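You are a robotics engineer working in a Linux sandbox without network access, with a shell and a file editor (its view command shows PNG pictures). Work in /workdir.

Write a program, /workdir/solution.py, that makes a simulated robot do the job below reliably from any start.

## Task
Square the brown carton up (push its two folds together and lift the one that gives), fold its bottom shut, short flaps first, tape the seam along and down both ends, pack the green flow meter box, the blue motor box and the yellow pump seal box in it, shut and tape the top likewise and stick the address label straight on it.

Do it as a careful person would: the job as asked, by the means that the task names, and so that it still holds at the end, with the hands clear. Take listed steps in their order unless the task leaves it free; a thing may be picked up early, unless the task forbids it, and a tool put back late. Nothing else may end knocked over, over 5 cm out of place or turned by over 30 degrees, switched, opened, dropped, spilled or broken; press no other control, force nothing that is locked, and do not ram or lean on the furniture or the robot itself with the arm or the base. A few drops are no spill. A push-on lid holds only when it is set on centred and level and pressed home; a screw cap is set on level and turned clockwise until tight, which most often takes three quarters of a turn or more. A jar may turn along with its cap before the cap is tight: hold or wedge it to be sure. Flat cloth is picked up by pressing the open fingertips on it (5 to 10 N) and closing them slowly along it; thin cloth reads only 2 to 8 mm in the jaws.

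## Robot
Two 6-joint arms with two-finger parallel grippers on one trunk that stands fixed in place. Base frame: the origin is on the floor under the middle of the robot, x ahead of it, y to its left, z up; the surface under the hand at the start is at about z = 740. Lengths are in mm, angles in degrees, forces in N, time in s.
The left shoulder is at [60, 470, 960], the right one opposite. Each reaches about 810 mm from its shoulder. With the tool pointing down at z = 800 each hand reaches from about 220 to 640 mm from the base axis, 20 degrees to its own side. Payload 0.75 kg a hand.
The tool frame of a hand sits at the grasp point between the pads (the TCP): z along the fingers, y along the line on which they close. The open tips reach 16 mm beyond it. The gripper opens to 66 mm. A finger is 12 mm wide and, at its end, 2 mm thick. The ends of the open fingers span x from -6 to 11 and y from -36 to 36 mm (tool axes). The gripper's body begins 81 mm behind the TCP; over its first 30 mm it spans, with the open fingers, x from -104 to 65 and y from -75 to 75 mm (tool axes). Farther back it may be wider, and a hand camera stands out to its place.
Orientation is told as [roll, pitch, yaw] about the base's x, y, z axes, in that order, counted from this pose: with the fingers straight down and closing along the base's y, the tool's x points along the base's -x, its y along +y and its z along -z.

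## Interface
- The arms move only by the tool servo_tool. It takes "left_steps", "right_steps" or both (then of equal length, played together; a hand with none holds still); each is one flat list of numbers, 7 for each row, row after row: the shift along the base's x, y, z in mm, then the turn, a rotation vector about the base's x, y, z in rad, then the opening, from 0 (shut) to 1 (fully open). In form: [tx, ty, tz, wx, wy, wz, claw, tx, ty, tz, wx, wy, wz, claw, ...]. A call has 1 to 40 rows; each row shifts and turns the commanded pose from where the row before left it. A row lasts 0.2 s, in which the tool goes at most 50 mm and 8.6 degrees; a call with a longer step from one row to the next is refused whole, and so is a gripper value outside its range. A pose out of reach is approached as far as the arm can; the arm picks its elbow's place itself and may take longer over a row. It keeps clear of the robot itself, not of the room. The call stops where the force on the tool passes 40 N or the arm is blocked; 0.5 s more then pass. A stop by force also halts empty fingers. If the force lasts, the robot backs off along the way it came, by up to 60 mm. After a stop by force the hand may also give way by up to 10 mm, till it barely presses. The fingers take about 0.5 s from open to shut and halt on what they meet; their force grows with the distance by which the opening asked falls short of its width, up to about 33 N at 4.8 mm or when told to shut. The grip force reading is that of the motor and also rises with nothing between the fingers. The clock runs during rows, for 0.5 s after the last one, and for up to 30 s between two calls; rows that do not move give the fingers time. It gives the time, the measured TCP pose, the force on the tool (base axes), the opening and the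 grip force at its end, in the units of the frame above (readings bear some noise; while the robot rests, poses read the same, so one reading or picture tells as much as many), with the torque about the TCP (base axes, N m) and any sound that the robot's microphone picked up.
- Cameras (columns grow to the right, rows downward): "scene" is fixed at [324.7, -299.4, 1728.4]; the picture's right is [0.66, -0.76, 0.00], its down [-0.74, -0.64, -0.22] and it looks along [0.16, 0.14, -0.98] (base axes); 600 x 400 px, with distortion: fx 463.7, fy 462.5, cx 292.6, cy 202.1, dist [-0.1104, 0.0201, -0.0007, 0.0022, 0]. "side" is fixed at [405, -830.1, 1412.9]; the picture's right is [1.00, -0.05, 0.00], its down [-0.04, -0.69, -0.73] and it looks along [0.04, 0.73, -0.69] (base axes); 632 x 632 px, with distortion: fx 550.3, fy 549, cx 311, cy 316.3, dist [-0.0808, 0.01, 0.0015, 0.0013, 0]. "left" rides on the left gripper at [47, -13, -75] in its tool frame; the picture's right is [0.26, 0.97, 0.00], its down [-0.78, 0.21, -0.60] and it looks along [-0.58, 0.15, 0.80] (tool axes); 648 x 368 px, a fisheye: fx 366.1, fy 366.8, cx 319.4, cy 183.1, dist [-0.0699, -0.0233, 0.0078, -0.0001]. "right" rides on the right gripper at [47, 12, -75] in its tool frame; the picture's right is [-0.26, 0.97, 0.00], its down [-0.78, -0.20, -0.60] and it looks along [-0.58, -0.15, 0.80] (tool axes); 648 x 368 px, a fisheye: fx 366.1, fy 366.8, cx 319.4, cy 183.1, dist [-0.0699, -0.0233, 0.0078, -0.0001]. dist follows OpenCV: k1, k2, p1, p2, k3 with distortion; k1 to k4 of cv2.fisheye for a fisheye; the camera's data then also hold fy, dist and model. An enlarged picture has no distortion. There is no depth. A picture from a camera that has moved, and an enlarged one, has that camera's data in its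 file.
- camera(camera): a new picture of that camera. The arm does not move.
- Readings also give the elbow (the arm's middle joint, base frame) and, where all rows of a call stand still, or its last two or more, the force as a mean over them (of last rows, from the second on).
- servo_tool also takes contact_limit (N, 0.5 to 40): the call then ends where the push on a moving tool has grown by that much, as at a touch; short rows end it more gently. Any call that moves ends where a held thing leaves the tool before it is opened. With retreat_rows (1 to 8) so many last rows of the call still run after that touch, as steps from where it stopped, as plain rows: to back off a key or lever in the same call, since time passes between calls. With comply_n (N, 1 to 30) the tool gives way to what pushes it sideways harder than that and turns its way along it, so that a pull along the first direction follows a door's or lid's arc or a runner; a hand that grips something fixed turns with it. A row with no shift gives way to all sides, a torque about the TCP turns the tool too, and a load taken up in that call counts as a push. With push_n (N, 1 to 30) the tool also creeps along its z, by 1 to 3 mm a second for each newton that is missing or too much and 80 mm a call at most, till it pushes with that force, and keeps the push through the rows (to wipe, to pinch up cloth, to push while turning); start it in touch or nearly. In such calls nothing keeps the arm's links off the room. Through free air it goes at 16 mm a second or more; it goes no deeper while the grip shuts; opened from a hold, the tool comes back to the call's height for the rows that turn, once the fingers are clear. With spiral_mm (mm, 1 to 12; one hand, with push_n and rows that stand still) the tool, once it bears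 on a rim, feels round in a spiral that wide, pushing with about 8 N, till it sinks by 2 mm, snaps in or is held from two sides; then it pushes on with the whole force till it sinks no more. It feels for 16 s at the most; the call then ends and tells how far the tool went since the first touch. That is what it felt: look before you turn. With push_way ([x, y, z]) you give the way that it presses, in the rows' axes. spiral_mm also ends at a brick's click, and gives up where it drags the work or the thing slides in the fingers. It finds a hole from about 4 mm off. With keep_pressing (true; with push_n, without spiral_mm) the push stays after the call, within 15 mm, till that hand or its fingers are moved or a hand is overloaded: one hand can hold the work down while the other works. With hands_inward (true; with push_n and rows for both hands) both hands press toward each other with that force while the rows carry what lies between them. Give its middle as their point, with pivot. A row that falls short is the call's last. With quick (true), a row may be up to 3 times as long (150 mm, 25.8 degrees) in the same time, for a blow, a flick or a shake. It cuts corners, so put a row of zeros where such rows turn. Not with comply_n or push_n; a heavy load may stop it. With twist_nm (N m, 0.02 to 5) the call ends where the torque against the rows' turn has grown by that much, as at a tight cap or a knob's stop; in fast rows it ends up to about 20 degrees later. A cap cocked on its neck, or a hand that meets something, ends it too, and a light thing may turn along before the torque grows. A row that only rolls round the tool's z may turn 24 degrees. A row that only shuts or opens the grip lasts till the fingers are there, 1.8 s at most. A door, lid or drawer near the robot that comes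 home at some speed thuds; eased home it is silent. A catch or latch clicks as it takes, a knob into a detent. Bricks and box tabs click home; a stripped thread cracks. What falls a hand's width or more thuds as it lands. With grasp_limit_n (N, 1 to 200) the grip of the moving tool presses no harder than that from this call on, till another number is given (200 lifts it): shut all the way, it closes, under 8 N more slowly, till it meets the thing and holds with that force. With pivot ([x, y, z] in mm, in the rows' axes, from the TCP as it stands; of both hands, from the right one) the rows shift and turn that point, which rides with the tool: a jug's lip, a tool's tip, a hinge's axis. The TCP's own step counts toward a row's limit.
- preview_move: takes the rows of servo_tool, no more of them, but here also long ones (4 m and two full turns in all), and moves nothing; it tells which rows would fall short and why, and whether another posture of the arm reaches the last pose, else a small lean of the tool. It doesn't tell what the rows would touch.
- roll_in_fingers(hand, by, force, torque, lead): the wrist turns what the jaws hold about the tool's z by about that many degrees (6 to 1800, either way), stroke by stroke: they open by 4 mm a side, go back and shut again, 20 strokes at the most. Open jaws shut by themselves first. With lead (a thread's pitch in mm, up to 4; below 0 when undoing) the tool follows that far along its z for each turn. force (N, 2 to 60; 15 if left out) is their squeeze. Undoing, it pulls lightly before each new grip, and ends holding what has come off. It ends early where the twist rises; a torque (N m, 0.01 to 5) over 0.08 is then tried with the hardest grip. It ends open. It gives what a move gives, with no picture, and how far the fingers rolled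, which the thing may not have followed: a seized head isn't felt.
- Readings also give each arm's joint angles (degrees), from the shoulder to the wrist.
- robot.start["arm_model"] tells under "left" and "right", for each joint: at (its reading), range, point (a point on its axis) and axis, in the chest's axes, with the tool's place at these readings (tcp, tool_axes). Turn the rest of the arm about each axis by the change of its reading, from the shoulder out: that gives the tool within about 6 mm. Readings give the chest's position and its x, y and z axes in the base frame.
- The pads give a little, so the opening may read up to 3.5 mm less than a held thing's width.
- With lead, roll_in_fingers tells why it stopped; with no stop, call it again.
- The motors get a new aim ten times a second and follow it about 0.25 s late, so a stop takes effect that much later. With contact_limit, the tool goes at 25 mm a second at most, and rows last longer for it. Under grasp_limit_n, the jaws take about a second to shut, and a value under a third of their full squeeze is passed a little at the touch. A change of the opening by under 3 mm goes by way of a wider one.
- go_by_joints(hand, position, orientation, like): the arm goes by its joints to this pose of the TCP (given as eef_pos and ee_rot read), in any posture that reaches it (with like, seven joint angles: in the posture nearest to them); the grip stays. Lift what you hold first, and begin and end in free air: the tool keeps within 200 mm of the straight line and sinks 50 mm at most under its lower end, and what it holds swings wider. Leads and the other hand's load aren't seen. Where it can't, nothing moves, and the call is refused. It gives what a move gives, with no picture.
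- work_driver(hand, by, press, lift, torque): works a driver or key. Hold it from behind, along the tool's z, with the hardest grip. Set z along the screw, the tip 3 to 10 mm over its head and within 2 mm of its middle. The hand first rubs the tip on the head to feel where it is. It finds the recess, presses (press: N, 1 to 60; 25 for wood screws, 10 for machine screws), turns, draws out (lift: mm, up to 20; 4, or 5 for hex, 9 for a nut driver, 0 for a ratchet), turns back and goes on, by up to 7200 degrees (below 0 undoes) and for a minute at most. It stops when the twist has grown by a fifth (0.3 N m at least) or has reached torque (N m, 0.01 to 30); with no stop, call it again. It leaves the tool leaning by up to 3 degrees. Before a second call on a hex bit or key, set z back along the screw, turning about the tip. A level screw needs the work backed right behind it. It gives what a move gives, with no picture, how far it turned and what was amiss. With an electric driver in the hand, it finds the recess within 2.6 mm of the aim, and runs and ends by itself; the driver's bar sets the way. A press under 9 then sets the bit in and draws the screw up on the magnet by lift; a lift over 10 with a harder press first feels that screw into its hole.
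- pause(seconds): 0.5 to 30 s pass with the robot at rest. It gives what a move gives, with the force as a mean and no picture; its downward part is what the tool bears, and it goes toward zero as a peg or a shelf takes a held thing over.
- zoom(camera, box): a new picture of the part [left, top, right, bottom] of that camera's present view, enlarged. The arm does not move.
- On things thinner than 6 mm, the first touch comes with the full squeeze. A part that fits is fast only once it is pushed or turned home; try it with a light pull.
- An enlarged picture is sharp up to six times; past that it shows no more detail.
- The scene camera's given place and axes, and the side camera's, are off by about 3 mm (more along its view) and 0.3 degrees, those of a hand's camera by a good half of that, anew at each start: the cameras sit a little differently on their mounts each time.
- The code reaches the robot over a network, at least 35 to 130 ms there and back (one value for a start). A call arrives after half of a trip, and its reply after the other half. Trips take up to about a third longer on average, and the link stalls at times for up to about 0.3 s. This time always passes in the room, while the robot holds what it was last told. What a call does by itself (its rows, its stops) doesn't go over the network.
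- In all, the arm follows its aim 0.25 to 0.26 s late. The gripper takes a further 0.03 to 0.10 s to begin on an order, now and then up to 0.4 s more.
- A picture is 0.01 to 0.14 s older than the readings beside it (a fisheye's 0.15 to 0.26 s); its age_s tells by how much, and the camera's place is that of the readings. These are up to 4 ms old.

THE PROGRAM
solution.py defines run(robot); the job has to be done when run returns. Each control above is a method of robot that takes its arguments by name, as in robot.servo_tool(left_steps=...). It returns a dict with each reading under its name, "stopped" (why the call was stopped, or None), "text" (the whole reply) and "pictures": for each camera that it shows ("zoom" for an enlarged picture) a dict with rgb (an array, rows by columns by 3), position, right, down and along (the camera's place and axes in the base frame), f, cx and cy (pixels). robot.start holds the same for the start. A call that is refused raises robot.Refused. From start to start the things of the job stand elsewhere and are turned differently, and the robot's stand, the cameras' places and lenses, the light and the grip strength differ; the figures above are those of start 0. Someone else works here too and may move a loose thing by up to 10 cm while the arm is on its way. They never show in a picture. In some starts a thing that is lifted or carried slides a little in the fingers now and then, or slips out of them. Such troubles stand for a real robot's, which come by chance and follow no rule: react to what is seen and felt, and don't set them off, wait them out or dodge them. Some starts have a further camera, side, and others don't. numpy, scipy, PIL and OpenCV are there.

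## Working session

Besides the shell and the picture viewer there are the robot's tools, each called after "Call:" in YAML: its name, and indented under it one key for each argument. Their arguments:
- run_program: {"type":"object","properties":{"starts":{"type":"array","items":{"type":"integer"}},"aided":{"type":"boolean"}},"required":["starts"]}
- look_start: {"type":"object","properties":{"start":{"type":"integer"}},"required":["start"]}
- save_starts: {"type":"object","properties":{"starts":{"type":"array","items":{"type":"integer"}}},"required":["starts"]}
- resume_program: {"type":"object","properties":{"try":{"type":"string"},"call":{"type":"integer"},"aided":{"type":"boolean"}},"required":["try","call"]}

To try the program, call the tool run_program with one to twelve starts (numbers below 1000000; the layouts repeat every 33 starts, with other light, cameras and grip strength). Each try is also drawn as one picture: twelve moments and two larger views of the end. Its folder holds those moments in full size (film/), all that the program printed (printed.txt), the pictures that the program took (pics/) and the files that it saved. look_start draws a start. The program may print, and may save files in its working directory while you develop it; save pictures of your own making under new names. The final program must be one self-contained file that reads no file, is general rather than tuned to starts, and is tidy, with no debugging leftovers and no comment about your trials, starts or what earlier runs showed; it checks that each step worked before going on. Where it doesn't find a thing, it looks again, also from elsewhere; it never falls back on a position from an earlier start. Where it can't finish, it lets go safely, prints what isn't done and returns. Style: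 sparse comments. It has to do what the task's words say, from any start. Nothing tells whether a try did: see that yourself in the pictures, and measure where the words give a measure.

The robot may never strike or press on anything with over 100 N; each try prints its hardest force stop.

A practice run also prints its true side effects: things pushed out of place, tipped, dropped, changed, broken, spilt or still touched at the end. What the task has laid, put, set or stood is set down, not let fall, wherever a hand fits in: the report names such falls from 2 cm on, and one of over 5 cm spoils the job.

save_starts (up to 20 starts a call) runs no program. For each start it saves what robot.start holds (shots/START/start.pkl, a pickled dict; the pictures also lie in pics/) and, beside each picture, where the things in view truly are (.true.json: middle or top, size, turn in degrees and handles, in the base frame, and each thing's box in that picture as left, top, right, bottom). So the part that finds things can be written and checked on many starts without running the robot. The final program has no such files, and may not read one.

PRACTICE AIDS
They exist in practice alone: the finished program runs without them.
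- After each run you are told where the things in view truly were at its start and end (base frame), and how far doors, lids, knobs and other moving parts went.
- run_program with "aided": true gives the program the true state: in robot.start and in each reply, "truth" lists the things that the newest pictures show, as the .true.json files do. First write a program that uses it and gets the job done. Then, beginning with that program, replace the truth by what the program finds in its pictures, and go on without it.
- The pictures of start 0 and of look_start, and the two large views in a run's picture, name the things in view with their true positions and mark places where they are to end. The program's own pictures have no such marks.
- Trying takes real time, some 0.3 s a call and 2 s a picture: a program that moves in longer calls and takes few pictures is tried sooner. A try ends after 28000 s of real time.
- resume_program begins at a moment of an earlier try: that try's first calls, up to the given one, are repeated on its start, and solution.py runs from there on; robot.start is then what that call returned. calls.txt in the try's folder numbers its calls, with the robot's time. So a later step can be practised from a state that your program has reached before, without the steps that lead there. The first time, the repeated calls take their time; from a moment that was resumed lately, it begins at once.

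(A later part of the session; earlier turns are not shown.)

```bash
cd /workdir; cp main.py main_088.py; cat src/*.py | cmp - main.py && echo reproduces; wc -l src/*; ls runs | tail -30; cat devsol.py; cat dev.py
```

```text
reproduces
   159 src/a_geometry.py
   259 src/b_arms.py
   179 src/c_sight.py
   174 src/d_things.py
   164 src/e_eyes.py
   301 src/f_boxes.py
   262 src/g_flat.py
   273 src/h_flaps.py
   274 src/i_tape.py
   126 src/j_label.py
   109 src/k_job.py
  2280 total
086_start0
086_start2
086_start3
086_start5
086_start6
086_start9
087_start133
087_start136
087_start137
087_start144
087_start147
087_start151
087_start153
087_start154
087_start156
087_start158
087_start160
087_start162
088_start165
088_start167
088_start171
088_start172
088_start173
088_start174
088_start178
088_start181
088_start182
088_start184
088_start185
088_start188
import sys; sys.path.insert(0,'/workdir')
from dev import *
STOP=open('/workdir/stop.txt').read().strip()
TRIES=3
NAMES='survey square stand shut1 tape1 flip pack shut2 tape2 label'.split()
class D(DevMixin,Job):
    def attempt(s,step):
        n=[]
        def f():
            try: return step()
            except (Trouble,s.robot.Refused) as e:
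                w=[f'{x.name}:{x.lineno}' for x in traceback.extract_tb(e.__traceback__)][1:5]
                log('TROUBLE',repr(e)[:200],*w); print('%.0fs'%s.robot.t,str(e)[:90],w[1:3]); s.look(); n.append(1)
                if len(n)>=TRIES: raise SystemError('enough')
                raise
        return super().attempt(f)
def run(robot):
    s,name=D.begin(robot); S=[f for _,f in s.steps()]
    for n,f in list(zip(NAMES,S))[NAMES.index(name)+1 if name else 0:]:
        try: bad=s.attempt(f)
        except Exception as e:
            log(traceback.format_exc()); print(n,repr(e)[:200],[f.lineno for f in traceback.extract_tb(e.__traceback__)][1:6]); s.look(); return
        if bad: print('GAVE UP',n); log('GAVE UP',n); return
        s.mark(n)
        if n==STOP: s.look(); return
import sys,os,glob,pickle,time,traceback
sys.path.insert(0,'/workdir')
os.environ.setdefault('OMP_NUM_THREADS','1')
import numpy as np, cv2
import main
from main import *
np.set_printoptions(precision=1,suppress=True,linewidth=200)
def I(v): return ' '.join('%.0f'%x for x in np.ravel(v))
def log(*a):
    with open('log.txt','a') as f: print(*a,file=f)
class Proxy:
    def __init__(s,r): s.r=r; s.n=0; s.last=r.start; s.truth={}; s.fresh={}; s.t=r.start['t']; s.hook=None
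    def __getattr__(s,k):
        if k in('Refused','start'): return getattr(s.r,k)
        def f(**kw):
            s.n+=1; o=getattr(s.r,k)(**kw)
            if 'left_width' in o: s.last=o; s.t=o['t']
            s.fresh={t['name'].replace('brown carton ','').replace('brown carton','C'):t for t in o.get('truth',[])}; s.truth.update(s.fresh)
            return o
        return f
def key(L): return np.array([L['t'],*L['left_eef_pos'],*L['right_eef_pos']])
def slim(v):
    w=copy.copy(v); w.maps={}; w.hue=w.strength=w.light=w.redness=None; w.clear=v.clear.astype(np.uint8); return w
def fat(w):
    v=View(w.name,w.data,w.grey); v.__dict__.update({k:x for k,x in w.__dict__.items() if x is not None and k!='maps'}); v.clear=w.clear.astype(np.float32); return v
def true_gun(T,w):
    g=T['red tape gun']; d=unit(np.array(g['centre'])-g['handles'][0]); z=unit(w-d*(w@d)); x=turn(z,-10.4)@d
    return Pose(g['centre'],np.column_stack([x,np.cross(z,x),z]))
class DevMixin:
    quiet=False
    def tstr(s):
        T=s.robot.fresh; o=[]
        if 'C' in T and 'back wall' in T:
            c=(np.array(T['C']['centre'])+T['back wall']['centre'])/2; o.append(f"c {I(c)} y{T['C']['yaw']:.0f} t{T['C']['tilt']}")
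        elif 'C' in T: o.append(f"C {I(T['C']['centre'])} y{T['C']['yaw']:.0f}")
        for k in sorted(T):
            if 'now' in T[k] and (('flap' in k and abs(T[k]['now'])>2) or k=='left wall'): o.append(''.join(w[0] for w in k.split()[:2])+'=%.0f'%T[k]['now'])
        if s.carton and 'red tape gun' in T and s.right in s.held and s.held[s.right][0]=='gun' and 'C' in T and 'back wall' in T and T['red tape gun']['tilt']>60:
            B=level(*c,wrap(T['C']['yaw']+30,180)-30); E=s.right.pose@s.held[s.right][1].pose; G=true_gun(T,E.w)
            f=lambda G,B:I([*(B.local(G(*ROLLER))-(0,0,TOP)),np.degrees(np.arctan2(G.u@B.u,-G.u[2])),np.degrees(np.arcsin(G.w[2]))])
            o=[x for x in o if not x.endswith('=90') and x[:2]!='lw']+['G',f(G,B),'est',f(E,s.carton)]
        for k in T:
            if 'label' in k and 'feeder' not in k and s.left in s.held and s.held[s.left][0]=='label': o=[x for x in o if not x.endswith('=90') and x[:2]!='lw']+['LB',I(T[k]['centre']),'y%.0f t%.0f'%(T[k]['yaw'],T[k]['tilt'])]
        return ' '.join(o)
    def play(s,tracks,**o):
        goal={a:a.fk(t[-1][0]) for a,t in tracks.items()}
        if s.robot.t-getattr(s,'t0',0)>450: raise SystemError('stage too long')
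        try: ok=super().play(tracks,**o)
        finally:
            st=sys._getframe(1)
            while st.f_back and st.f_code.co_name in('move','go','glide','fly','sweep','travel','send','grip','touch','rest','play') or st.f_code.co_filename.endswith('dev.py'): st=st.f_back
            log(f"#{s.robot.n} {s.robot.t:.0f}s {st.f_code.co_name}:{st.f_lineno}",*[f"{a.hand[0].upper()} {I(goal[a].p)} e {I(a.pose.p-goal[a].p)} r{norm(between(goal[a].R,a.pose.R)):.0f} w{a.width:.0f} f{norm(vec(*s.robot.last[a.hand+'_force'])):.0f}"+(f" F {I(tracks[a][-1][2])}" if norm(tracks[a][-1][2]) else '')+' |' for a in tracks],s.tstr(),'STOP '+s.robot.last['stopped'][:150] if s.robot.last['stopped'] else '',*re.findall('heard.*',s.robot.last['text']))
        return ok
    def view(s,name):
        v=super().view(name); os.makedirs('views',exist_ok=True)
        v.est=dict(carton=s.carton,flaps=getattr(s,'flaps',None),right=s.right.pose,left=s.left.pose,held={a.hand:h for a,h in s.held.items()})
        pickle.dump((slim(v),s.robot.fresh),open(f'views/{s.robot.n:03d}_{name}.pkl','wb')); return v
    def fit_carton(s,views):
        t=time.process_time(); f,p=super().fit_carton(views); log('  fit',sys._getframe(1).f_code.co_name,'%.2f %.0f'%(f.share,f.length),I(f.x),'%.1fs'%(time.process_time()-t),'|',s.tstr()); return f,p
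    def see_lying(s,*a):
        super().see_lying(*a); log('  lying',I([*s.base.p[:2],s.base.yaw,s.angle]),'|',s.tstr())
    def unrolled(s):
        r=super().unrolled(); log('  rips',r); return r
    def see_gun(s):
        r=super().see_gun(); log('  see_gun',r,'%.0f'%(GUN_GRASP.p[0]-s.held[s.right][1].pose.inverse().p[0]),s.tstr()); return r
    def roll(s,*a,**k):
        if getattr(s,'inject','')==('top' if s.upright else 'bottom'):
            s.inject=''; s.grip(s.right,27); s.wait(.5); s.grip(s.right,0); log('INJECTED')
        return super().roll(*a,**k)
    def label_in_hand(s,h):
        r=super().label_in_hand(h); log('  label in hand',r and I([*r.p,r.yaw])); return r
    def stuck_label(s):
        r=super().stuck_label(); log('  stuck label',r and I([*s.carton.local(r.p),r.yaw-s.carton.yaw])); return r
    def uncovered(s,*a):
        r=super().uncovered(*a); r and log('  uncovered',a[0]); return r
    def taped(s,*a,**k):
        r=super().taped(*a,**k); log('  taped',r); return r
    def lay_strip(s):
        r=super().lay_strip(); log('  stuck',r); return r
    def mark(s,name):
        s.wait(.5); r=s.robot; s.robot=None
        pickle.dump((s.__dict__,r.n,name),open('/workdir/st/'+'_'.join('%.1f'%x for x in key(r.last))+'.pk2','wb')); s.robot=r
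        s.t0=r.t; log('MARK',name,r.n,'t %.0f'%r.t)
    @classmethod
    def begin(cls,robot):
        r=Proxy(robot)
        if robot.start['t']==0:
            s=cls(r)
            for l in open('/workdir/inject.txt'):
                k,what=l.split()
                if norm(vec(*pickle.load(open(f'/workdir/shots/{k}/start.pkl','rb'))['left_eef_pos'])-robot.start['left_eef_pos'])<1: s.inject=what
            return s,None
        f=min(glob.glob('/workdir/st/*.pk2'),key=lambda f:np.abs(np.array([float(x) for x in os.path.basename(f)[:-4].split('_')])-key(robot.start)).sum())
        s=cls.__new__(cls); s.__dict__,r.n,name=pickle.load(open(f,'rb')); s.robot=r; s.__dict__.setdefault('gun_home',None); s.__dict__.setdefault('last_carried',None); s.__dict__.setdefault('strips',[]); s.__dict__.setdefault('leeway',dict.fromkeys(BOXES,-2)); s.__dict__.setdefault('pushed',{'long','short'}); s.t0=r.t; s.carton and s.stand(s.carton,s.flaps); log('RESUME',name,f,key(robot.start)); return s,name
def views_of(run,lo=0,hi=999):
    V=[]; T={}
    for f in sorted(glob.glob(f'/workdir/runs/{run}/views/*.pkl')):
        if lo<=int(os.path.basename(f)[:3])<=hi:
            w,t=pickle.load(open(f,'rb')); v=fat(w); v.n=int(os.path.basename(f)[:3]); v.truth=t; V.append(v); T.update(t)
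    return V,T
def draw(v,M=(),box=None,rad=200,size=400,mask=True):
    im=v.data['rgb'][:,:,::-1].copy(); k=1; o=np.zeros(2)
    if mask: im[v.clear<.5]=(im[v.clear<.5]*.6+(70,0,0)).astype(np.uint8)
    if box is not None:
        c=v.project(np.array([box],float))[0]; r=rad*v.data['f']/norm(np.array(box)-v.pose.p); k=size/(2*r); o=c-r
        im=cv2.warpAffine(im,np.array([[k,0,-k*o[0]],[0,k,-k*o[1]]]),(size,size),flags=cv2.INTER_CUBIC)
    for Q,_ in M:
        for poly in v.project(rims(Q)).reshape(len(Q),-1,2): cv2.polylines(im,[((poly-o)*k*8).astype(np.int32)],True,(255,0,255),1,cv2.LINE_AA,3)
    return im
from lib import sheet
```

Call:
save_starts:
  starts: [185]

```text
shots/185: start.pkl, pics/000_scene.true.json, pics/000_right.true.json, pics/000_left.true.json, pics/000_side.true.json
```

```bash
cd /workdir; ls -la --time-style=full-iso | head -80; ls -la --time-style=full-iso src; ls runs | wc -l; ls runs/088_start185 runs/087_start151
```

```text
total 1192
drwxr-xr-x  10 agent agent   4096 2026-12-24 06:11:54.244150358 +0000 .
drwxr-xr-x  22 root  root    4096 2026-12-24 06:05:10.982093789 +0000 ..
drwxr-xr-x   2 agent agent   4096 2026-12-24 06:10:24.800154375 +0000 __pycache__
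-rw-r--r--   1 agent agent   1286 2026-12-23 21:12:20.566037469 +0000 chk.py
-rw-r--r--   1 agent agent    289 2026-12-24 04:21:53.481175626 +0000 d1.txt
-rw-r--r--   1 agent agent    837 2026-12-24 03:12:13.973022869 +0000 d2.txt
-rw-r--r--   1 agent agent   7453 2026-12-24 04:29:39.520659286 +0000 dev.py
-rw-r--r--   1 agent agent   1143 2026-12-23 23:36:21.850654509 +0000 devsol.py
-rw-r--r--   1 agent agent   6664 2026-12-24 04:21:31.135037566 +0000 dry.py
-rw-r--r--   1 agent agent  10949 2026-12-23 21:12:20.520233645 +0000 e1.py
-rw-r--r--   1 agent agent   2279 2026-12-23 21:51:52.945103425 +0000 e2.py
-rw-r--r--   1 agent agent   6276 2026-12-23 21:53:24.768323712 +0000 e3.py
-rw-r--r--   1 agent agent   6167 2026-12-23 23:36:21.820594171 +0000 e4.py
-rw-r--r--   1 agent agent   4259 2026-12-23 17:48:15.736221218 +0000 eng.py
-rw-r--r--   1 agent agent   9401 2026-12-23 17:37:45.304885035 +0000 ex.py
-rw-r--r--   1 agent agent   1145 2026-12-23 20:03:26.732082559 +0000 exp_grip.py
-rw-r--r--   1 agent agent   1292 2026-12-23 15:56:09.531540271 +0000 exp_gun.py
-rw-r--r--   1 agent agent   1573 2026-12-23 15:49:43.509621740 +0000 exp_long.py
-rw-r--r--   1 agent agent   1324 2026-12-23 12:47:33.984396941 +0000 exp_overbend.py
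-rw-r--r--   1 agent agent   2250 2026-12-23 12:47:33.986127850 +0000 exp_pop.py
-rw-r--r--   1 agent agent   2203 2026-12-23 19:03:24.805959457 +0000 exp_pop2.py
-rw-r--r--   1 agent agent    928 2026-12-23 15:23:16.045316980 +0000 fitk.py
-rw-r--r--   1 agent agent  65419 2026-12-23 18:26:01.319868914 +0000 lay.pkl
-rw-r--r--   1 agent agent  12081 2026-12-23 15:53:52.050178286 +0000 lib.py
-rw-r--r--   1 agent agent 266231 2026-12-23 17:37:46.083763095 +0000 log.pkl
-rw-r--r--   1 agent agent 111247 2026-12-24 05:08:01.145721618 +0000 main.py
-rw-r--r--   1 agent agent 111247 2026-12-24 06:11:54.248702872 +0000 main_088.py
-rw-r--r--   1 agent agent  97890 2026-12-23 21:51:52.943165745 +0000 main_old.py
-rwxr-xr-x   1 agent agent    150 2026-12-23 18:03:20.634619062 +0000 mk
-rw-r--r--   1 agent agent   1114 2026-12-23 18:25:21.915867473 +0000 mklay.py
drwxr-xr-x   2 agent agent   4096 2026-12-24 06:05:10.992168467 +0000 pics
-rwxr-xr-x   1 agent agent     62 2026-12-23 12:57:28.452294757 +0000 py
-rwxr-xr-x   1 agent agent    215 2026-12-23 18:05:42.587818501 +0000 rl
drwxr-xr-x 203 agent agent   4096 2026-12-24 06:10:50.036153241 +0000 runs
-rw-r--r--   1 agent agent    433 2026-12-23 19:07:11.929615789 +0000 sh.py
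drwxr-xr-x  56 agent agent   4096 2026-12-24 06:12:36.360148466 +0000 shots
-rw-r--r--   1 agent agent 111247 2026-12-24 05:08:26.864411895 +0000 solution.py
drwxr-xr-x   2 agent agent   4096 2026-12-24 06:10:55.792152983 +0000 src
drwxr-xr-x   2 agent agent 106496 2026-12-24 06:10:57.276152916 +0000 st
drwxr-xr-x   3 agent agent   4096 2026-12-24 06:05:10.982093789 +0000 start0
-rw-r--r--   1 agent agent   2042 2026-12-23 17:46:42.587782704 +0000 stats.py
-rw-r--r--   1 agent agent      6 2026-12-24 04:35:39.593205820 +0000 stop.txt
-rw-r--r--   1 agent agent    435 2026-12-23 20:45:39.084175114 +0000 sub.py
-rw-r--r--   1 agent agent    926 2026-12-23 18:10:21.861150275 +0000 t1.py
-rw-r--r--   1 agent agent    303 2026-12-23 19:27:31.412003783 +0000 t10.py
-rw-r--r--   1 agent agent    812 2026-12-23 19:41:55.852035378 +0000 t11.py
-rw-r--r--   1 agent agent    339 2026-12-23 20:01:20.976596971 +0000 t12.py
-rw-r--r--   1 agent agent    685 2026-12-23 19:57:31.308069568 +0000 t13.py
-rw-r--r--   1 agent agent    844 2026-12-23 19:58:55.648072651 +0000 t14.py
-rw-r--r--   1 agent agent    925 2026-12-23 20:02:35.104080672 +0000 t15.py
-rw-r--r--   1 agent agent    635 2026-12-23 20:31:20.960143750 +0000 t16.py
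-rw-r--r--   1 agent agent    586 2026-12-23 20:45:39.168175117 +0000 t17.py
-rw-r--r--   1 agent agent    781 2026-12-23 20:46:25.189729267 +0000 t18.py
-rw-r--r--   1 agent agent    449 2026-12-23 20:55:16.022041427 +0000 t19.py
-rw-r--r--   1 agent agent   1045 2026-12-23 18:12:14.675838700 +0000 t2.py
-rw-r--r--   1 agent agent    992 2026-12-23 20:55:45.876197292 +0000 t20.py
-rw-r--r--   1 agent agent    415 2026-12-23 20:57:14.996200549 +0000 t21.py
-rw-r--r--   1 agent agent   1352 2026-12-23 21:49:42.380315583 +0000 t22.py
-rw-r--r--   1 agent agent    360 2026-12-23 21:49:20.801367223 +0000 t23.py
-rw-r--r--   1 agent agent    390 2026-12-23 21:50:09.501695770 +0000 t24.py
-rw-r--r--   1 agent agent   1170 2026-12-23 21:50:33.752733065 +0000 t25.py
-rw-r--r--   1 agent agent    478 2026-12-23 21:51:05.944520716 +0000 t26.py
-rw-r--r--   1 agent agent   1050 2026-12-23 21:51:59.981154535 +0000 t27.py
-rw-r--r--   1 agent agent   1141 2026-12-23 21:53:24.900323716 +0000 t28.py
-rw-r--r--   1 agent agent    316 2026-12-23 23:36:21.941887053 +0000 t29.py
-rw-r--r--   1 agent agent   2042 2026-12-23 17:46:37.868724182 +0000 t3.py
-rw-r--r--   1 agent agent    395 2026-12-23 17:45:09.440081662 +0000 t4.py
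-rw-r--r--   1 agent agent    722 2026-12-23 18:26:51.595993142 +0000 t5.py
-rw-r--r--   1 agent agent   1612 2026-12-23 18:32:43.151883600 +0000 t6.py
-rw-r--r--   1 agent agent    428 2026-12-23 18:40:02.615573764 +0000 t7.py
-rw-r--r--   1 agent agent    851 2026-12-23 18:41:26.521395613 +0000 t8.py
-rw-r--r--   1 agent agent    737 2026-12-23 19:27:14.269890844 +0000 t9.py
-rw-r--r--   1 agent agent    762 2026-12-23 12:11:09.001174286 +0000 tab.py
drwxr-xr-x   2 agent agent   4096 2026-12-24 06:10:24.800154375 +0000 v
total 144
drwxr-xr-x  2 agent agent  4096 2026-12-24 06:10:55.792152983 +0000 .
drwxr-xr-x 10 agent agent  4096 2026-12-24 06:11:54.244150358 +0000 ..
-rw-r--r--  1 agent agent  3758 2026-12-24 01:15:24.963094892 +0000 a_geometry.py
-rw-r--r--  1 agent agent 12415 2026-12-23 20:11:18.907410711 +0000 b_arms.py
-rw-r--r--  1 agent agent  9273 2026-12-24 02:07:37.953163771 +0000 c_sight.py
-rw-r--r--  1 agent agent  8789 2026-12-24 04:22:36.220057237 +0000 d_things.py
-rw-r--r--  1 agent agent  8338 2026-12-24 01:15:24.956007092 +0000 e_eyes.py
-rw-r--r--  1 agent agent 15759 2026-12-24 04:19:16.124372083 +0000 f_boxes.py
-rw-r--r--  1 agent agent 13914 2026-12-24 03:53:59.728507597 +0000 g_flat.py
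-rw-r--r--  1 agent agent 14250 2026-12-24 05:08:01.131620949 +0000 h_flaps.py
-rw-r--r--  1 agent agent 13773 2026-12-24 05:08:01.132288609 +0000 i_tape.py
-rw-r--r--  1 agent agent  5960 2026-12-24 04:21:30.949718717 +0000 j_label.py
-rw-r--r--  1 agent agent  5018 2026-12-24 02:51:01.317171798 +0000 k_job.py
201
runs/087_start151:
views

runs/088_start185:
```

View /workdir/shots/185/pics/000_scene.png

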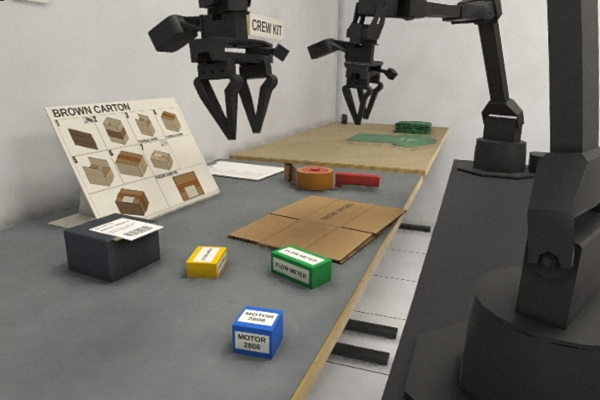

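```bash
cd /workdir; cat src/f_boxes.py src/k_job.py
```

```text
# ---------------------------------------------------------------- the small boxes

SLOTS = {"green": (48, 41), "blue": (-34, 41), "yellow": (38, -41)}     # in the carton, along and across its seam
FLOOR = 4 - SHORT_HINGE
SHARED = Block(Pose((300, 20, TABLE)), (190, 420, 200))                 # where both hands reach
Carry = namedtuple("Carry", "arm grasp place opening")


def grasps(size):
    """Tool poses, in a box's own frame, that hold it by two sides near its top."""
    for yaw, (along, across) in zip((0, 90, 180, 270), (size[:2], size[1::-1]) * 2):
        for pitch, back in itertools.product((6, 14, 22, 30, 38, 46), np.arange(0, along / 2 - 15, 13)):
            if across < JAW - 10:
                yield tips(vec(-back * cos(yaw), -back * sin(yaw), size[2] / 2 - 17), down(yaw, pitch)).pose


def pitch_of(grasp):
    return float(np.degrees(np.arccos(-grasp.w[2])))


def girth(box, grasp):
    return float(np.abs(grasp.v) @ box.size)


class Packer(Eyes):
    @property
    def upright(self):
        return self.carton.p[2] < TABLE + 2 * LONG_HINGE

    def masked(self, views):
        """The views, with what the standing carton covers left out."""
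        quads = [] if self.carton is None else self.carton.world(carton(0, self.flaps, [None if self.upright else 0] * 4))
        for view, quad in itertools.product(views, quads):
            if np.cross(quad[3] - quad[0], quad[1] - quad[0]) @ (view.pose.p - quad[0]) > 0 or quad[2, 2] < TABLE + 3:
                view.hide(quad)
        return views

    def see_box(self, colour, views):
        near = self.things.pop(colour, None)
        where = near.pose.p if near else vec(420, 100, TABLE)

        def finder(some):
            return find_box(self.masked(some), colour, near)

        try:
            near = finder(views) or self.search(finder, where, "the %s box" % colour)
        finally:
            self.things.update({colour: near} if near else {})
        return near

    def options(self, arm, colour, box=None, blocks=None):
        """The grasps that the hand has room for, each with its merit."""
        box, blocks = box or self.things[colour], blocks or self.obstacles(colour)
        if "label" in self.things and self.things["label"].gap(box.points() + Z * 30) < -3:
            return []
        found = [(min(self.fits(arm, box.pose @ grasp + Z * up, blocks) for up in (0, 35)), grasp)
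                 for grasp in grasps(box.size)]
        return [(min(gap, 12) - abs(pitch_of(grasp) - 20) / 8 - norm(grasp(0, 0, TIP)[:2]) / 12, grasp)
                for gap, grasp in found if gap > self.leeway[colour]]

    def gettable(self, colour, box, *without):
        """Whether the left hand gets at the box there once the carton stands."""
        blocks = self.obstacles(colour, *without) + [self.work_block()]
        return any(merit > 2 for merit, _ in self.options(self.left, colour, box, blocks))

    def pressing(self, arm, points, width, name):
        """Aims that keep the fingertips on a thing as they go through these points, as far as the hand gets."""
        best = []
        for tilt, swing in ((8, 0), (16, 0), (24, 0), (32, 0), (32, 25), (42, 30), (42, -30), (42, 0), (52, 35), (52, -35)):
            aims = []
            for point in points:
                aim = tips(point, down(heading(point - arm.shoulder) + swing * arm.side, tilt), width)
                if min(self.fits(arm, aim.pose + Z * up, self.obstacles(name), width) for up in (0, 40)) < 5:
                    break
                aims.append(aim)
            best = max(best, aims, key=len)
        return best

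    def slide(self, ways, force):
        """Presses the fingertips on a thing and takes it along their ways."""
        def aims(i, up=0, press=0):
            return {hand: Aim(way[i].pose + Z * up, way[i].width, -Z * press) for hand, way in ways.items()}

        self.glide(**aims(0, 15), within=3)
        self.move(**series([aims(0), aims(0, 0, force)]), speed=60)
        pulls = {hand: [Aim(b.pose, b.width, force * (0.4 * shift / max(norm(shift), 3) - Z))
                        for a, b in zip(way, way[1:]) for shift in [b.pose.p - a.pose.p]] for hand, way in ways.items()}
        self.move(**pulls, speed=60, rate=20)
        self.move(**aims(-1, 0, force * 0.8))
        self.glide(**series([aims(-1, 3), aims(-1, 50)]))

    def pull(self, colour):
        """Slides a box that no hand can grip to where one can. False if there is no such way."""
        box, blocks = self.things[colour], self.obstacles(colour)
        need = min(8, clearance(box.points(), blocks) - 1)
        for length, way in itertools.product((60, 90, 120, 40), (180, 160, 200, 140, 220, 120, 240, 90, 270)):
            path = [Block(box.pose + turn(Z, way) @ X * d, box.size) for d in np.linspace(0, length, 5)]
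            if min(clearance(b.points(), blocks) for b in path) < need or path[-1].pose.p[0] < EDGE + 50:
                continue
            if all(any(self.options(arm, colour, b) for arm in self.both) for b in path[-2:]):
                for arm in self.both:
                    aims = self.pressing(arm, [b.pose(0, 0, b.size[2] / 2 + 3) for b in path], 0, colour)
                    if len(aims) == len(path):
                        self.send(arm, Aim(aims[0].pose + Z * 40, 0))
                        if norm(self.see_box(colour, self.look()).pose.p - box.pose.p) < 15:
                            self.slide({arm.hand: aims}, 5)
                            self.things[colour] = path[-1]
                        self.rest(arm)
                        return True
        return False

    def plan_parking(self, colour, zones, for_right=False):
        """A move that takes the box out of the zones; the next one to be packed, to where the right hand gets at it."""
        box, blocks = self.things[colour], self.obstacles(colour)
        ways = sorted(((score, arm, grasp) for arm in self.both for score, grasp in self.options(arm, colour)),
                      key=lambda way: -way[0])
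        handy = [grasp for grasp in grasps(box.size) if 20 < pitch_of(grasp) < 32 and norm(grasp(0, 0, TIP)[:2]) < 1]
        later = blocks + [self.work_block()]
        first = for_right or self.carton is None and colour == next(iter(SLOTS))
        spots = []
        for x, y in itertools.product(np.arange(EDGE + 30, 590, 18), np.arange(-100, 335, 18)):
            for twist in (0, -20, 20):
                place = level(x, y, box.pose.p[2], heading(vec(x, y, 0) - self.right.shoulder) + twist)
                points = Block(place, box.size).points()
                gap = clearance(points, blocks[2:])
                if gap > 14 and (for_right or norm(place.p - box.pose.p) > 25):
                    cost = norm(place.p - box.pose.p) + abs(twist) + 4000 * (clearance(points, zones) < 0)
                    cost += 0 if for_right else 40 * max(0, 28 - gap)
                    if first:
                        cost += 3 * max(0, EDGE + 66 - x)
                        room = max(self.fits(self.right, place @ grasp, later) for grasp in handy)
                        cost += 1000 if room < 12 else 8 * max(0, 25 - room)
                    spots.append((cost + 500 * (not first and SHARED.gap(points) < 0), place))
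        for cost, spot in sorted(spots, key=lambda s: s[0]):
            if for_right and cost >= 1000:
                break
            for (_, arm, grasp), twist in itertools.product(ways, (0, 180, 90, 270) if box.size[0] < JAW else (0, 180)):
                place = spot @ level(0, 0, 0, twist)
                if min(self.fits(arm, place @ grasp + Z * up, blocks) for up in (0, 50)) > 8:
                    parked = Block(place, box.size)
                    if (for_right or self.gettable(colour, parked) if cost < 4000 else arm is self.right
                            and any(merit > 5 for merit, _ in self.options(self.left, colour, parked))):
                        return Carry(arm, grasp, place, JAW)
                    break
        return None

    def free_slot(self, colour):
        """The box's own place in the carton, or the freest one if another box has come to lie there."""
        others = [self.things[c] for c in BOXES if c != colour and self.packed(c)]

        def room(slot):
            there = Block(self.carton @ Pose((*slot, FLOOR + 20)), self.things[colour].size)
            return min([0] + [other.gap(there.points()) + 6 for other in others])

        u, v = SLOTS[colour]
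        return max([(u * a * k, v * b) for k in (1, 1.25) for a in (1, -1) for b in (1, -1)], key=room)

    def plan_packing(self, colour):
        box, (u, v) = self.things[colour], self.free_slot(colour)
        blocks = self.obstacles(colour, "carton")[2:] + panels(self.carton, self.flaps)
        best = (-1e3, None)
        for score, grasp in self.options(self.right, colour):
            opening, facing = girth(box, grasp) + 9, heading(grasp.w * np.sign(u))
            for du, dv, roll, lean in itertools.product((-6, 0, 6), (-5, 0, 5), (14, 20), (22, 26, 30)):
                dip = (pitch_of(grasp) - lean) * np.sign(u)
                if abs(dip) > 13:
                    continue
                R = turn(X, roll * np.sign(v)) @ turn(Y, dip) @ turn(Z, -facing)
                place = self.carton @ Pose((u + du, v + dv, FLOOR + np.abs(R[2]) @ box.size / 2), R)
                gap = min(self.fits(self.right, place @ grasp + Z * up, blocks, opening) for up in (0, 30))
                gap = min(gap, clearance(Block(place, box.size).points(), blocks), 9)
                merit = gap + score / 3 - abs(dip) / 6 + dv * np.sign(v) / 4
                if gap > -4 and merit > best[0]:
                    best = (merit, Carry(self.right, grasp, place, opening))
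        return best[1]

    def pick(self, colour, arm, grasp):
        """Takes the box up. False if it was not where it had been seen, or did not come."""
        box = self.things[colour]
        pose = box.pose @ grasp
        back = -unit(pose.w * (1, 1, 0)) * (40 + 1.5 * pitch_of(grasp))
        hovers = [pose + Z * up + back * k for up in (65, 100, 150) for k in (1, 0.5, 0)]
        hover = max(hovers, key=lambda p: min(self.fits(arm, p, self.obstacles()), 18))
        self.send(arm, Aim(hover, JAW))
        views = self.look(arm)
        now = self.see_box(colour, views)
        close, found = fit_box(views[-1:], colour, [(*now.pose.p[:2], now.pose.yaw)], now.size)
        if found.share > 0.7 and found.length > 90:
            now = self.things[colour] = close
        if (now.size != box.size).any() or norm(now.pose.p - box.pose.p) > 14 or abs(wrap(now.pose.yaw - box.pose.yaw)) > 10:
            return False
        pose = now.pose @ grasp
        self.fly(arm, [Aim(Pose((*pose.p[:2], hover.p[2]), pose.R)), Aim(pose + Z * 30)], within=2.5)
        self.go(arm, Aim(pose), speed=70)
        if abs(self.grip(arm, 0) + 1.5 - girth(box, grasp)) > 5:
            self.grip(arm, JAW)
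            self.fly(arm, Aim(pose + Z * 60))
            return False
        self.origin = self.things.pop(colour).pose
        arm.take_up(grasp.local(Block(Pose(NONE), box.size).points()))
        self.held[arm] = colour, Block(grasp.inverse(), box.size)
        self.fly(arm, Aim(pose + Z * 35), speed=80)
        return True

    def put(self, arm, place, opening, height=35):
        colour, box = self.held[arm]
        pose = place @ box.pose.inverse()
        self.send(arm, Aim(pose + Z * height))
        self.fly(arm, Aim(pose + Z * min(height, 70)), within=2.5)
        self.go(arm, [Aim(pose + Z * 10), Aim(pose, None, -Z * 2)], speed=70)
        self.release(arm, opening)
        self.things[colour] = Block(level(*place.p[:2], box.size[2] / 2 + TABLE + 7 * (height > 50), place.yaw), box.size)
        self.fly(arm, [Aim(pose + Z * 30), Aim(pose + Z * max(height - 20, 60))], speed=100)

    def release(self, arm, opening):
        self.grip(arm, opening)
        self.held.pop(arm, None)
        arm.take_up()

    def lose(self, arm, opening):
        """Notes that what the hand held now lies somewhere under it."""
        name, load = self.held[arm]
        if name in BOXES:
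            self.things[name] = Block(level(*arm.pose.p[:2], TABLE + load.size[2] / 2, 0), load.size)
        self.release(arm, opening)

    def carry(self, colour, plan, height=35):
        arm, self.last_carried = plan.arm, colour
        try:
            if self.pick(colour, arm, plan.grasp):
                self.put(arm, plan.place, plan.opening, height)
        except Slipped:
            self.lose(arm, plan.opening)
            self.fly(arm, Aim(arm.lean(Pose((*arm.pose.p[:2], max(arm.pose.p[2], TABLE + height + 60)), arm.pose.R))))
        except Trouble:
            self.leeway[colour] = min(self.leeway[colour] + 4, 6)
            raise
        self.rest(arm)

    def first_parking(self, zones, but=None):
        colours = [c for c in BOXES if c != but and not self.packed(c) and (
            clearance(self.things[c].points(), zones) < -6
            or self.carton is None and not self.gettable(c, self.things[c], "carton", *BOXES))]
        plans = [(colour, plan) for colour in colours for plan in [self.plan_parking(colour, zones)] if plan]
        return colours, min(plans, key=lambda p: p[1].arm is self.right, default=None)

    def clear_space(self, zones):
        for _ in range(12):
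            views = self.look()
            for colour in BOXES:
                self.see_box(colour, views)
            in_the_way, move = self.first_parking(zones)
            if not in_the_way:
                return
            stuck = [c for c in in_the_way if not any(self.options(arm, c) for arm in self.both)]
            if not move and any(map(self.pull, stuck)):
                continue
            move = move or self.first_parking(zones + [SHARED])[1]
            if not move:
                break
            self.carry(*move)
        if min(clearance(self.things[colour].points(), zones) for colour in BOXES) < -20:
            raise Trouble("the boxes stay in the way")

    def packed(self, colour):
        if self.carton is None:
            return False
        inside = np.abs(self.carton.local(self.things[colour].pose.p))
        return inside[0] < LONG and inside[1] < SHORT

    def packing_move(self, colour):
        """What to carry next, and how, to get this box into the carton; None if there is no way."""
        zones = [self.work_block()]
        plan = self.plan_packing(colour)
        if plan:
            return colour, plan, 190
        plan = self.plan_parking(colour, zones, for_right=True)
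        if plan and norm((plan.place.p - self.things[colour].pose.p)[:2]) + abs(wrap(
                plan.place.yaw - self.things[colour].pose.yaw, 180)) > 12:
            return colour, plan
        hemmed = [] if self.options(self.left, colour) else [Block(self.things[colour].pose, (220, 220, 100))]
        return self.first_parking(zones + [SHARED] + hemmed, colour)[1]

    def pack(self):
        """The boxes in their order, unless a later one has to go first to make room."""
        order = list(SLOTS)
        for _ in range(18):
            views = self.look()
            for colour in BOXES:
                if not self.packed(colour) or colour == self.last_carried:
                    self.see_box(colour, views)
            order = [colour for colour in dict.fromkeys(order + list(SLOTS)) if not self.packed(colour)]
            if not order:
                return
            move = self.packing_move(order[0])
            if move:
                self.carry(*move)
            elif self.options(self.left, order[0]) or not self.pull(order[0]):
                order = order[1:] + order[:1]
        raise Trouble("the boxes do not get into the carton")

# ---------------------------------------------------------------- the job

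class Job(Labeller):
    def __init__(self, robot):
        super().__init__(robot)
        self.held, self.carton, self.shear, self.pushed, self.strips = {}, None, 0.0, set(), []
        self.gun_home = self.last_carried = None
        self.leeway = dict.fromkeys(BOXES, -2)      # the least gap at which a hand goes for a box

    def survey(self):
        self.things["unknown"] = Block(Pose((500, 0, TABLE + 40)), (600, 2000, 80))
        self.rest()
        flat = self.search(lambda views: find_flat(self.steepest(views)), vec(430, -200, TABLE), "the carton")
        views = self.look()
        boxes = {colour: box for colour in BOXES for box in [find_box(self.steepest(views), colour)] if box}
        middle = (level(flat[0], flat[1], TABLE, flat[2]) @ MIDDLE).p
        tours = {arm: self.outlooks(arm, middle + Y * (70 - 30 * arm.side), 7) for arm in self.both}
        for stops in zip(*tours.values()):
            self.sweep({arm: self.route(arm, q) for arm, q in zip(tours, stops)})
            self.wait(0.5)
            views += [self.view(hand) for hand in HANDS]
        self.rest()
        now = self.search(lambda some: find_flat(self.steepest(some)), middle, "the carton")
        again = self.steepest(self.look())
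        shifts = [norm(box.pose.p - (find_box(again, c, box) or box).pose.p) for c, box in boxes.items()]
        if max(shifts + [norm(now[:2] - flat[:2])]) > 10:
            raise Trouble("something has moved")
        found = self.calibrate(views, flat, boxes)
        if not found:
            raise Trouble("the cameras' pictures do not agree")
        self.base, self.angle = level(*found.x[:2], TABLE, found.x[2]), FLAT
        self.see_lying(FLAT)
        self.lay_gun(self.search(find_gun, vec(440, -580, TABLE), "the tape gun"))
        self.lay_label(self.search(find_label, vec(540, 130, FEEDER_TOP), "the label"))
        views = self.look()
        for colour in BOXES:
            self.see_box(colour, views)
        del self.things["unknown"]

    def pack_all(self):
        self.settle()
        for _ in range(3):
            if max(self.flaps[::2]) > -18:
                self.splay()
                self.settle()
        self.pack()

    def recover(self):
        """Takes the hands back from wherever they stopped, and sets down what they hold."""
        for arm, (name, _) in list(self.held.items()):
            if name == "carton" and arm.width > 0.5:
                self.go(arm, Aim(arm.pose - Z * 25, None, -Z * 2), speed=40)
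            if name == "carton" or name != "label" and arm.width < 8:
                self.lose(arm, 40)
                if name == "gun":
                    self.lay_gun(level(*arm.pose.p[:2], TABLE + 29, 0))
        for arm in self.both:
            if arm.pose.p[2] < self.skyline() + 40 and np.abs(arm.joints - REST).max() > 4:
                back = arm.lean(arm.pose @ Pose(-Z * 30) + Z * 15)
                self.fly(arm, [Aim(back), Aim(arm.lean(back + Z * 80))], speed=80)
        for arm in self.both + self.both[:1]:
            with contextlib.suppress(Trouble):
                if arm not in self.held:
                    self.rest(arm)
        for arm, (name, _) in list(self.held.items()):
            if name == "gun":
                self.put_gun()
            elif name in BOXES:
                self.put(arm, self.origin, JAW)
        self.rest()

    def give_up(self):
        if self.held.get(self.left, [""])[0] == "label":
            self.send(self.left, label_pinch(self.label, self.held[self.left][1], 10, 40))
            self.go(self.left, label_pinch(self.label, self.held[self.left][1], 10, 8), speed=40)
            self.release(self.left, 26)
        self.recover()

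    def attempt(self, step):
        """Runs the step, and again after a trouble. Gives the last trouble, or None."""
        for _ in range(5):
            try:
                return step()
            except Exception as error:
                trouble = error
            for _ in range(2):
                    self.recover()
                    break
        return trouble

    def steps(self):
        return [("finding the things", self.survey), ("squaring the carton", self.square_up),
                ("standing it up", self.stand_up), ("shutting the bottom", self.shut), ("taping the bottom", self.tape),
                ("turning the carton over", self.turn_over), ("packing", self.pack_all), ("shutting the top", self.shut),
                ("taping the top", self.tape), ("sticking the label on", self.stick_label)]


def run(robot):
    job = Job(robot)
    steps = job.steps()
    for i, (_, step) in enumerate(steps):
        trouble = job.attempt(step)
        if trouble:
                job.give_up()
            print("Stopped: %s. Not done: %s." % (trouble, ", ".join(name for name, _ in steps[i:])))
            return
```

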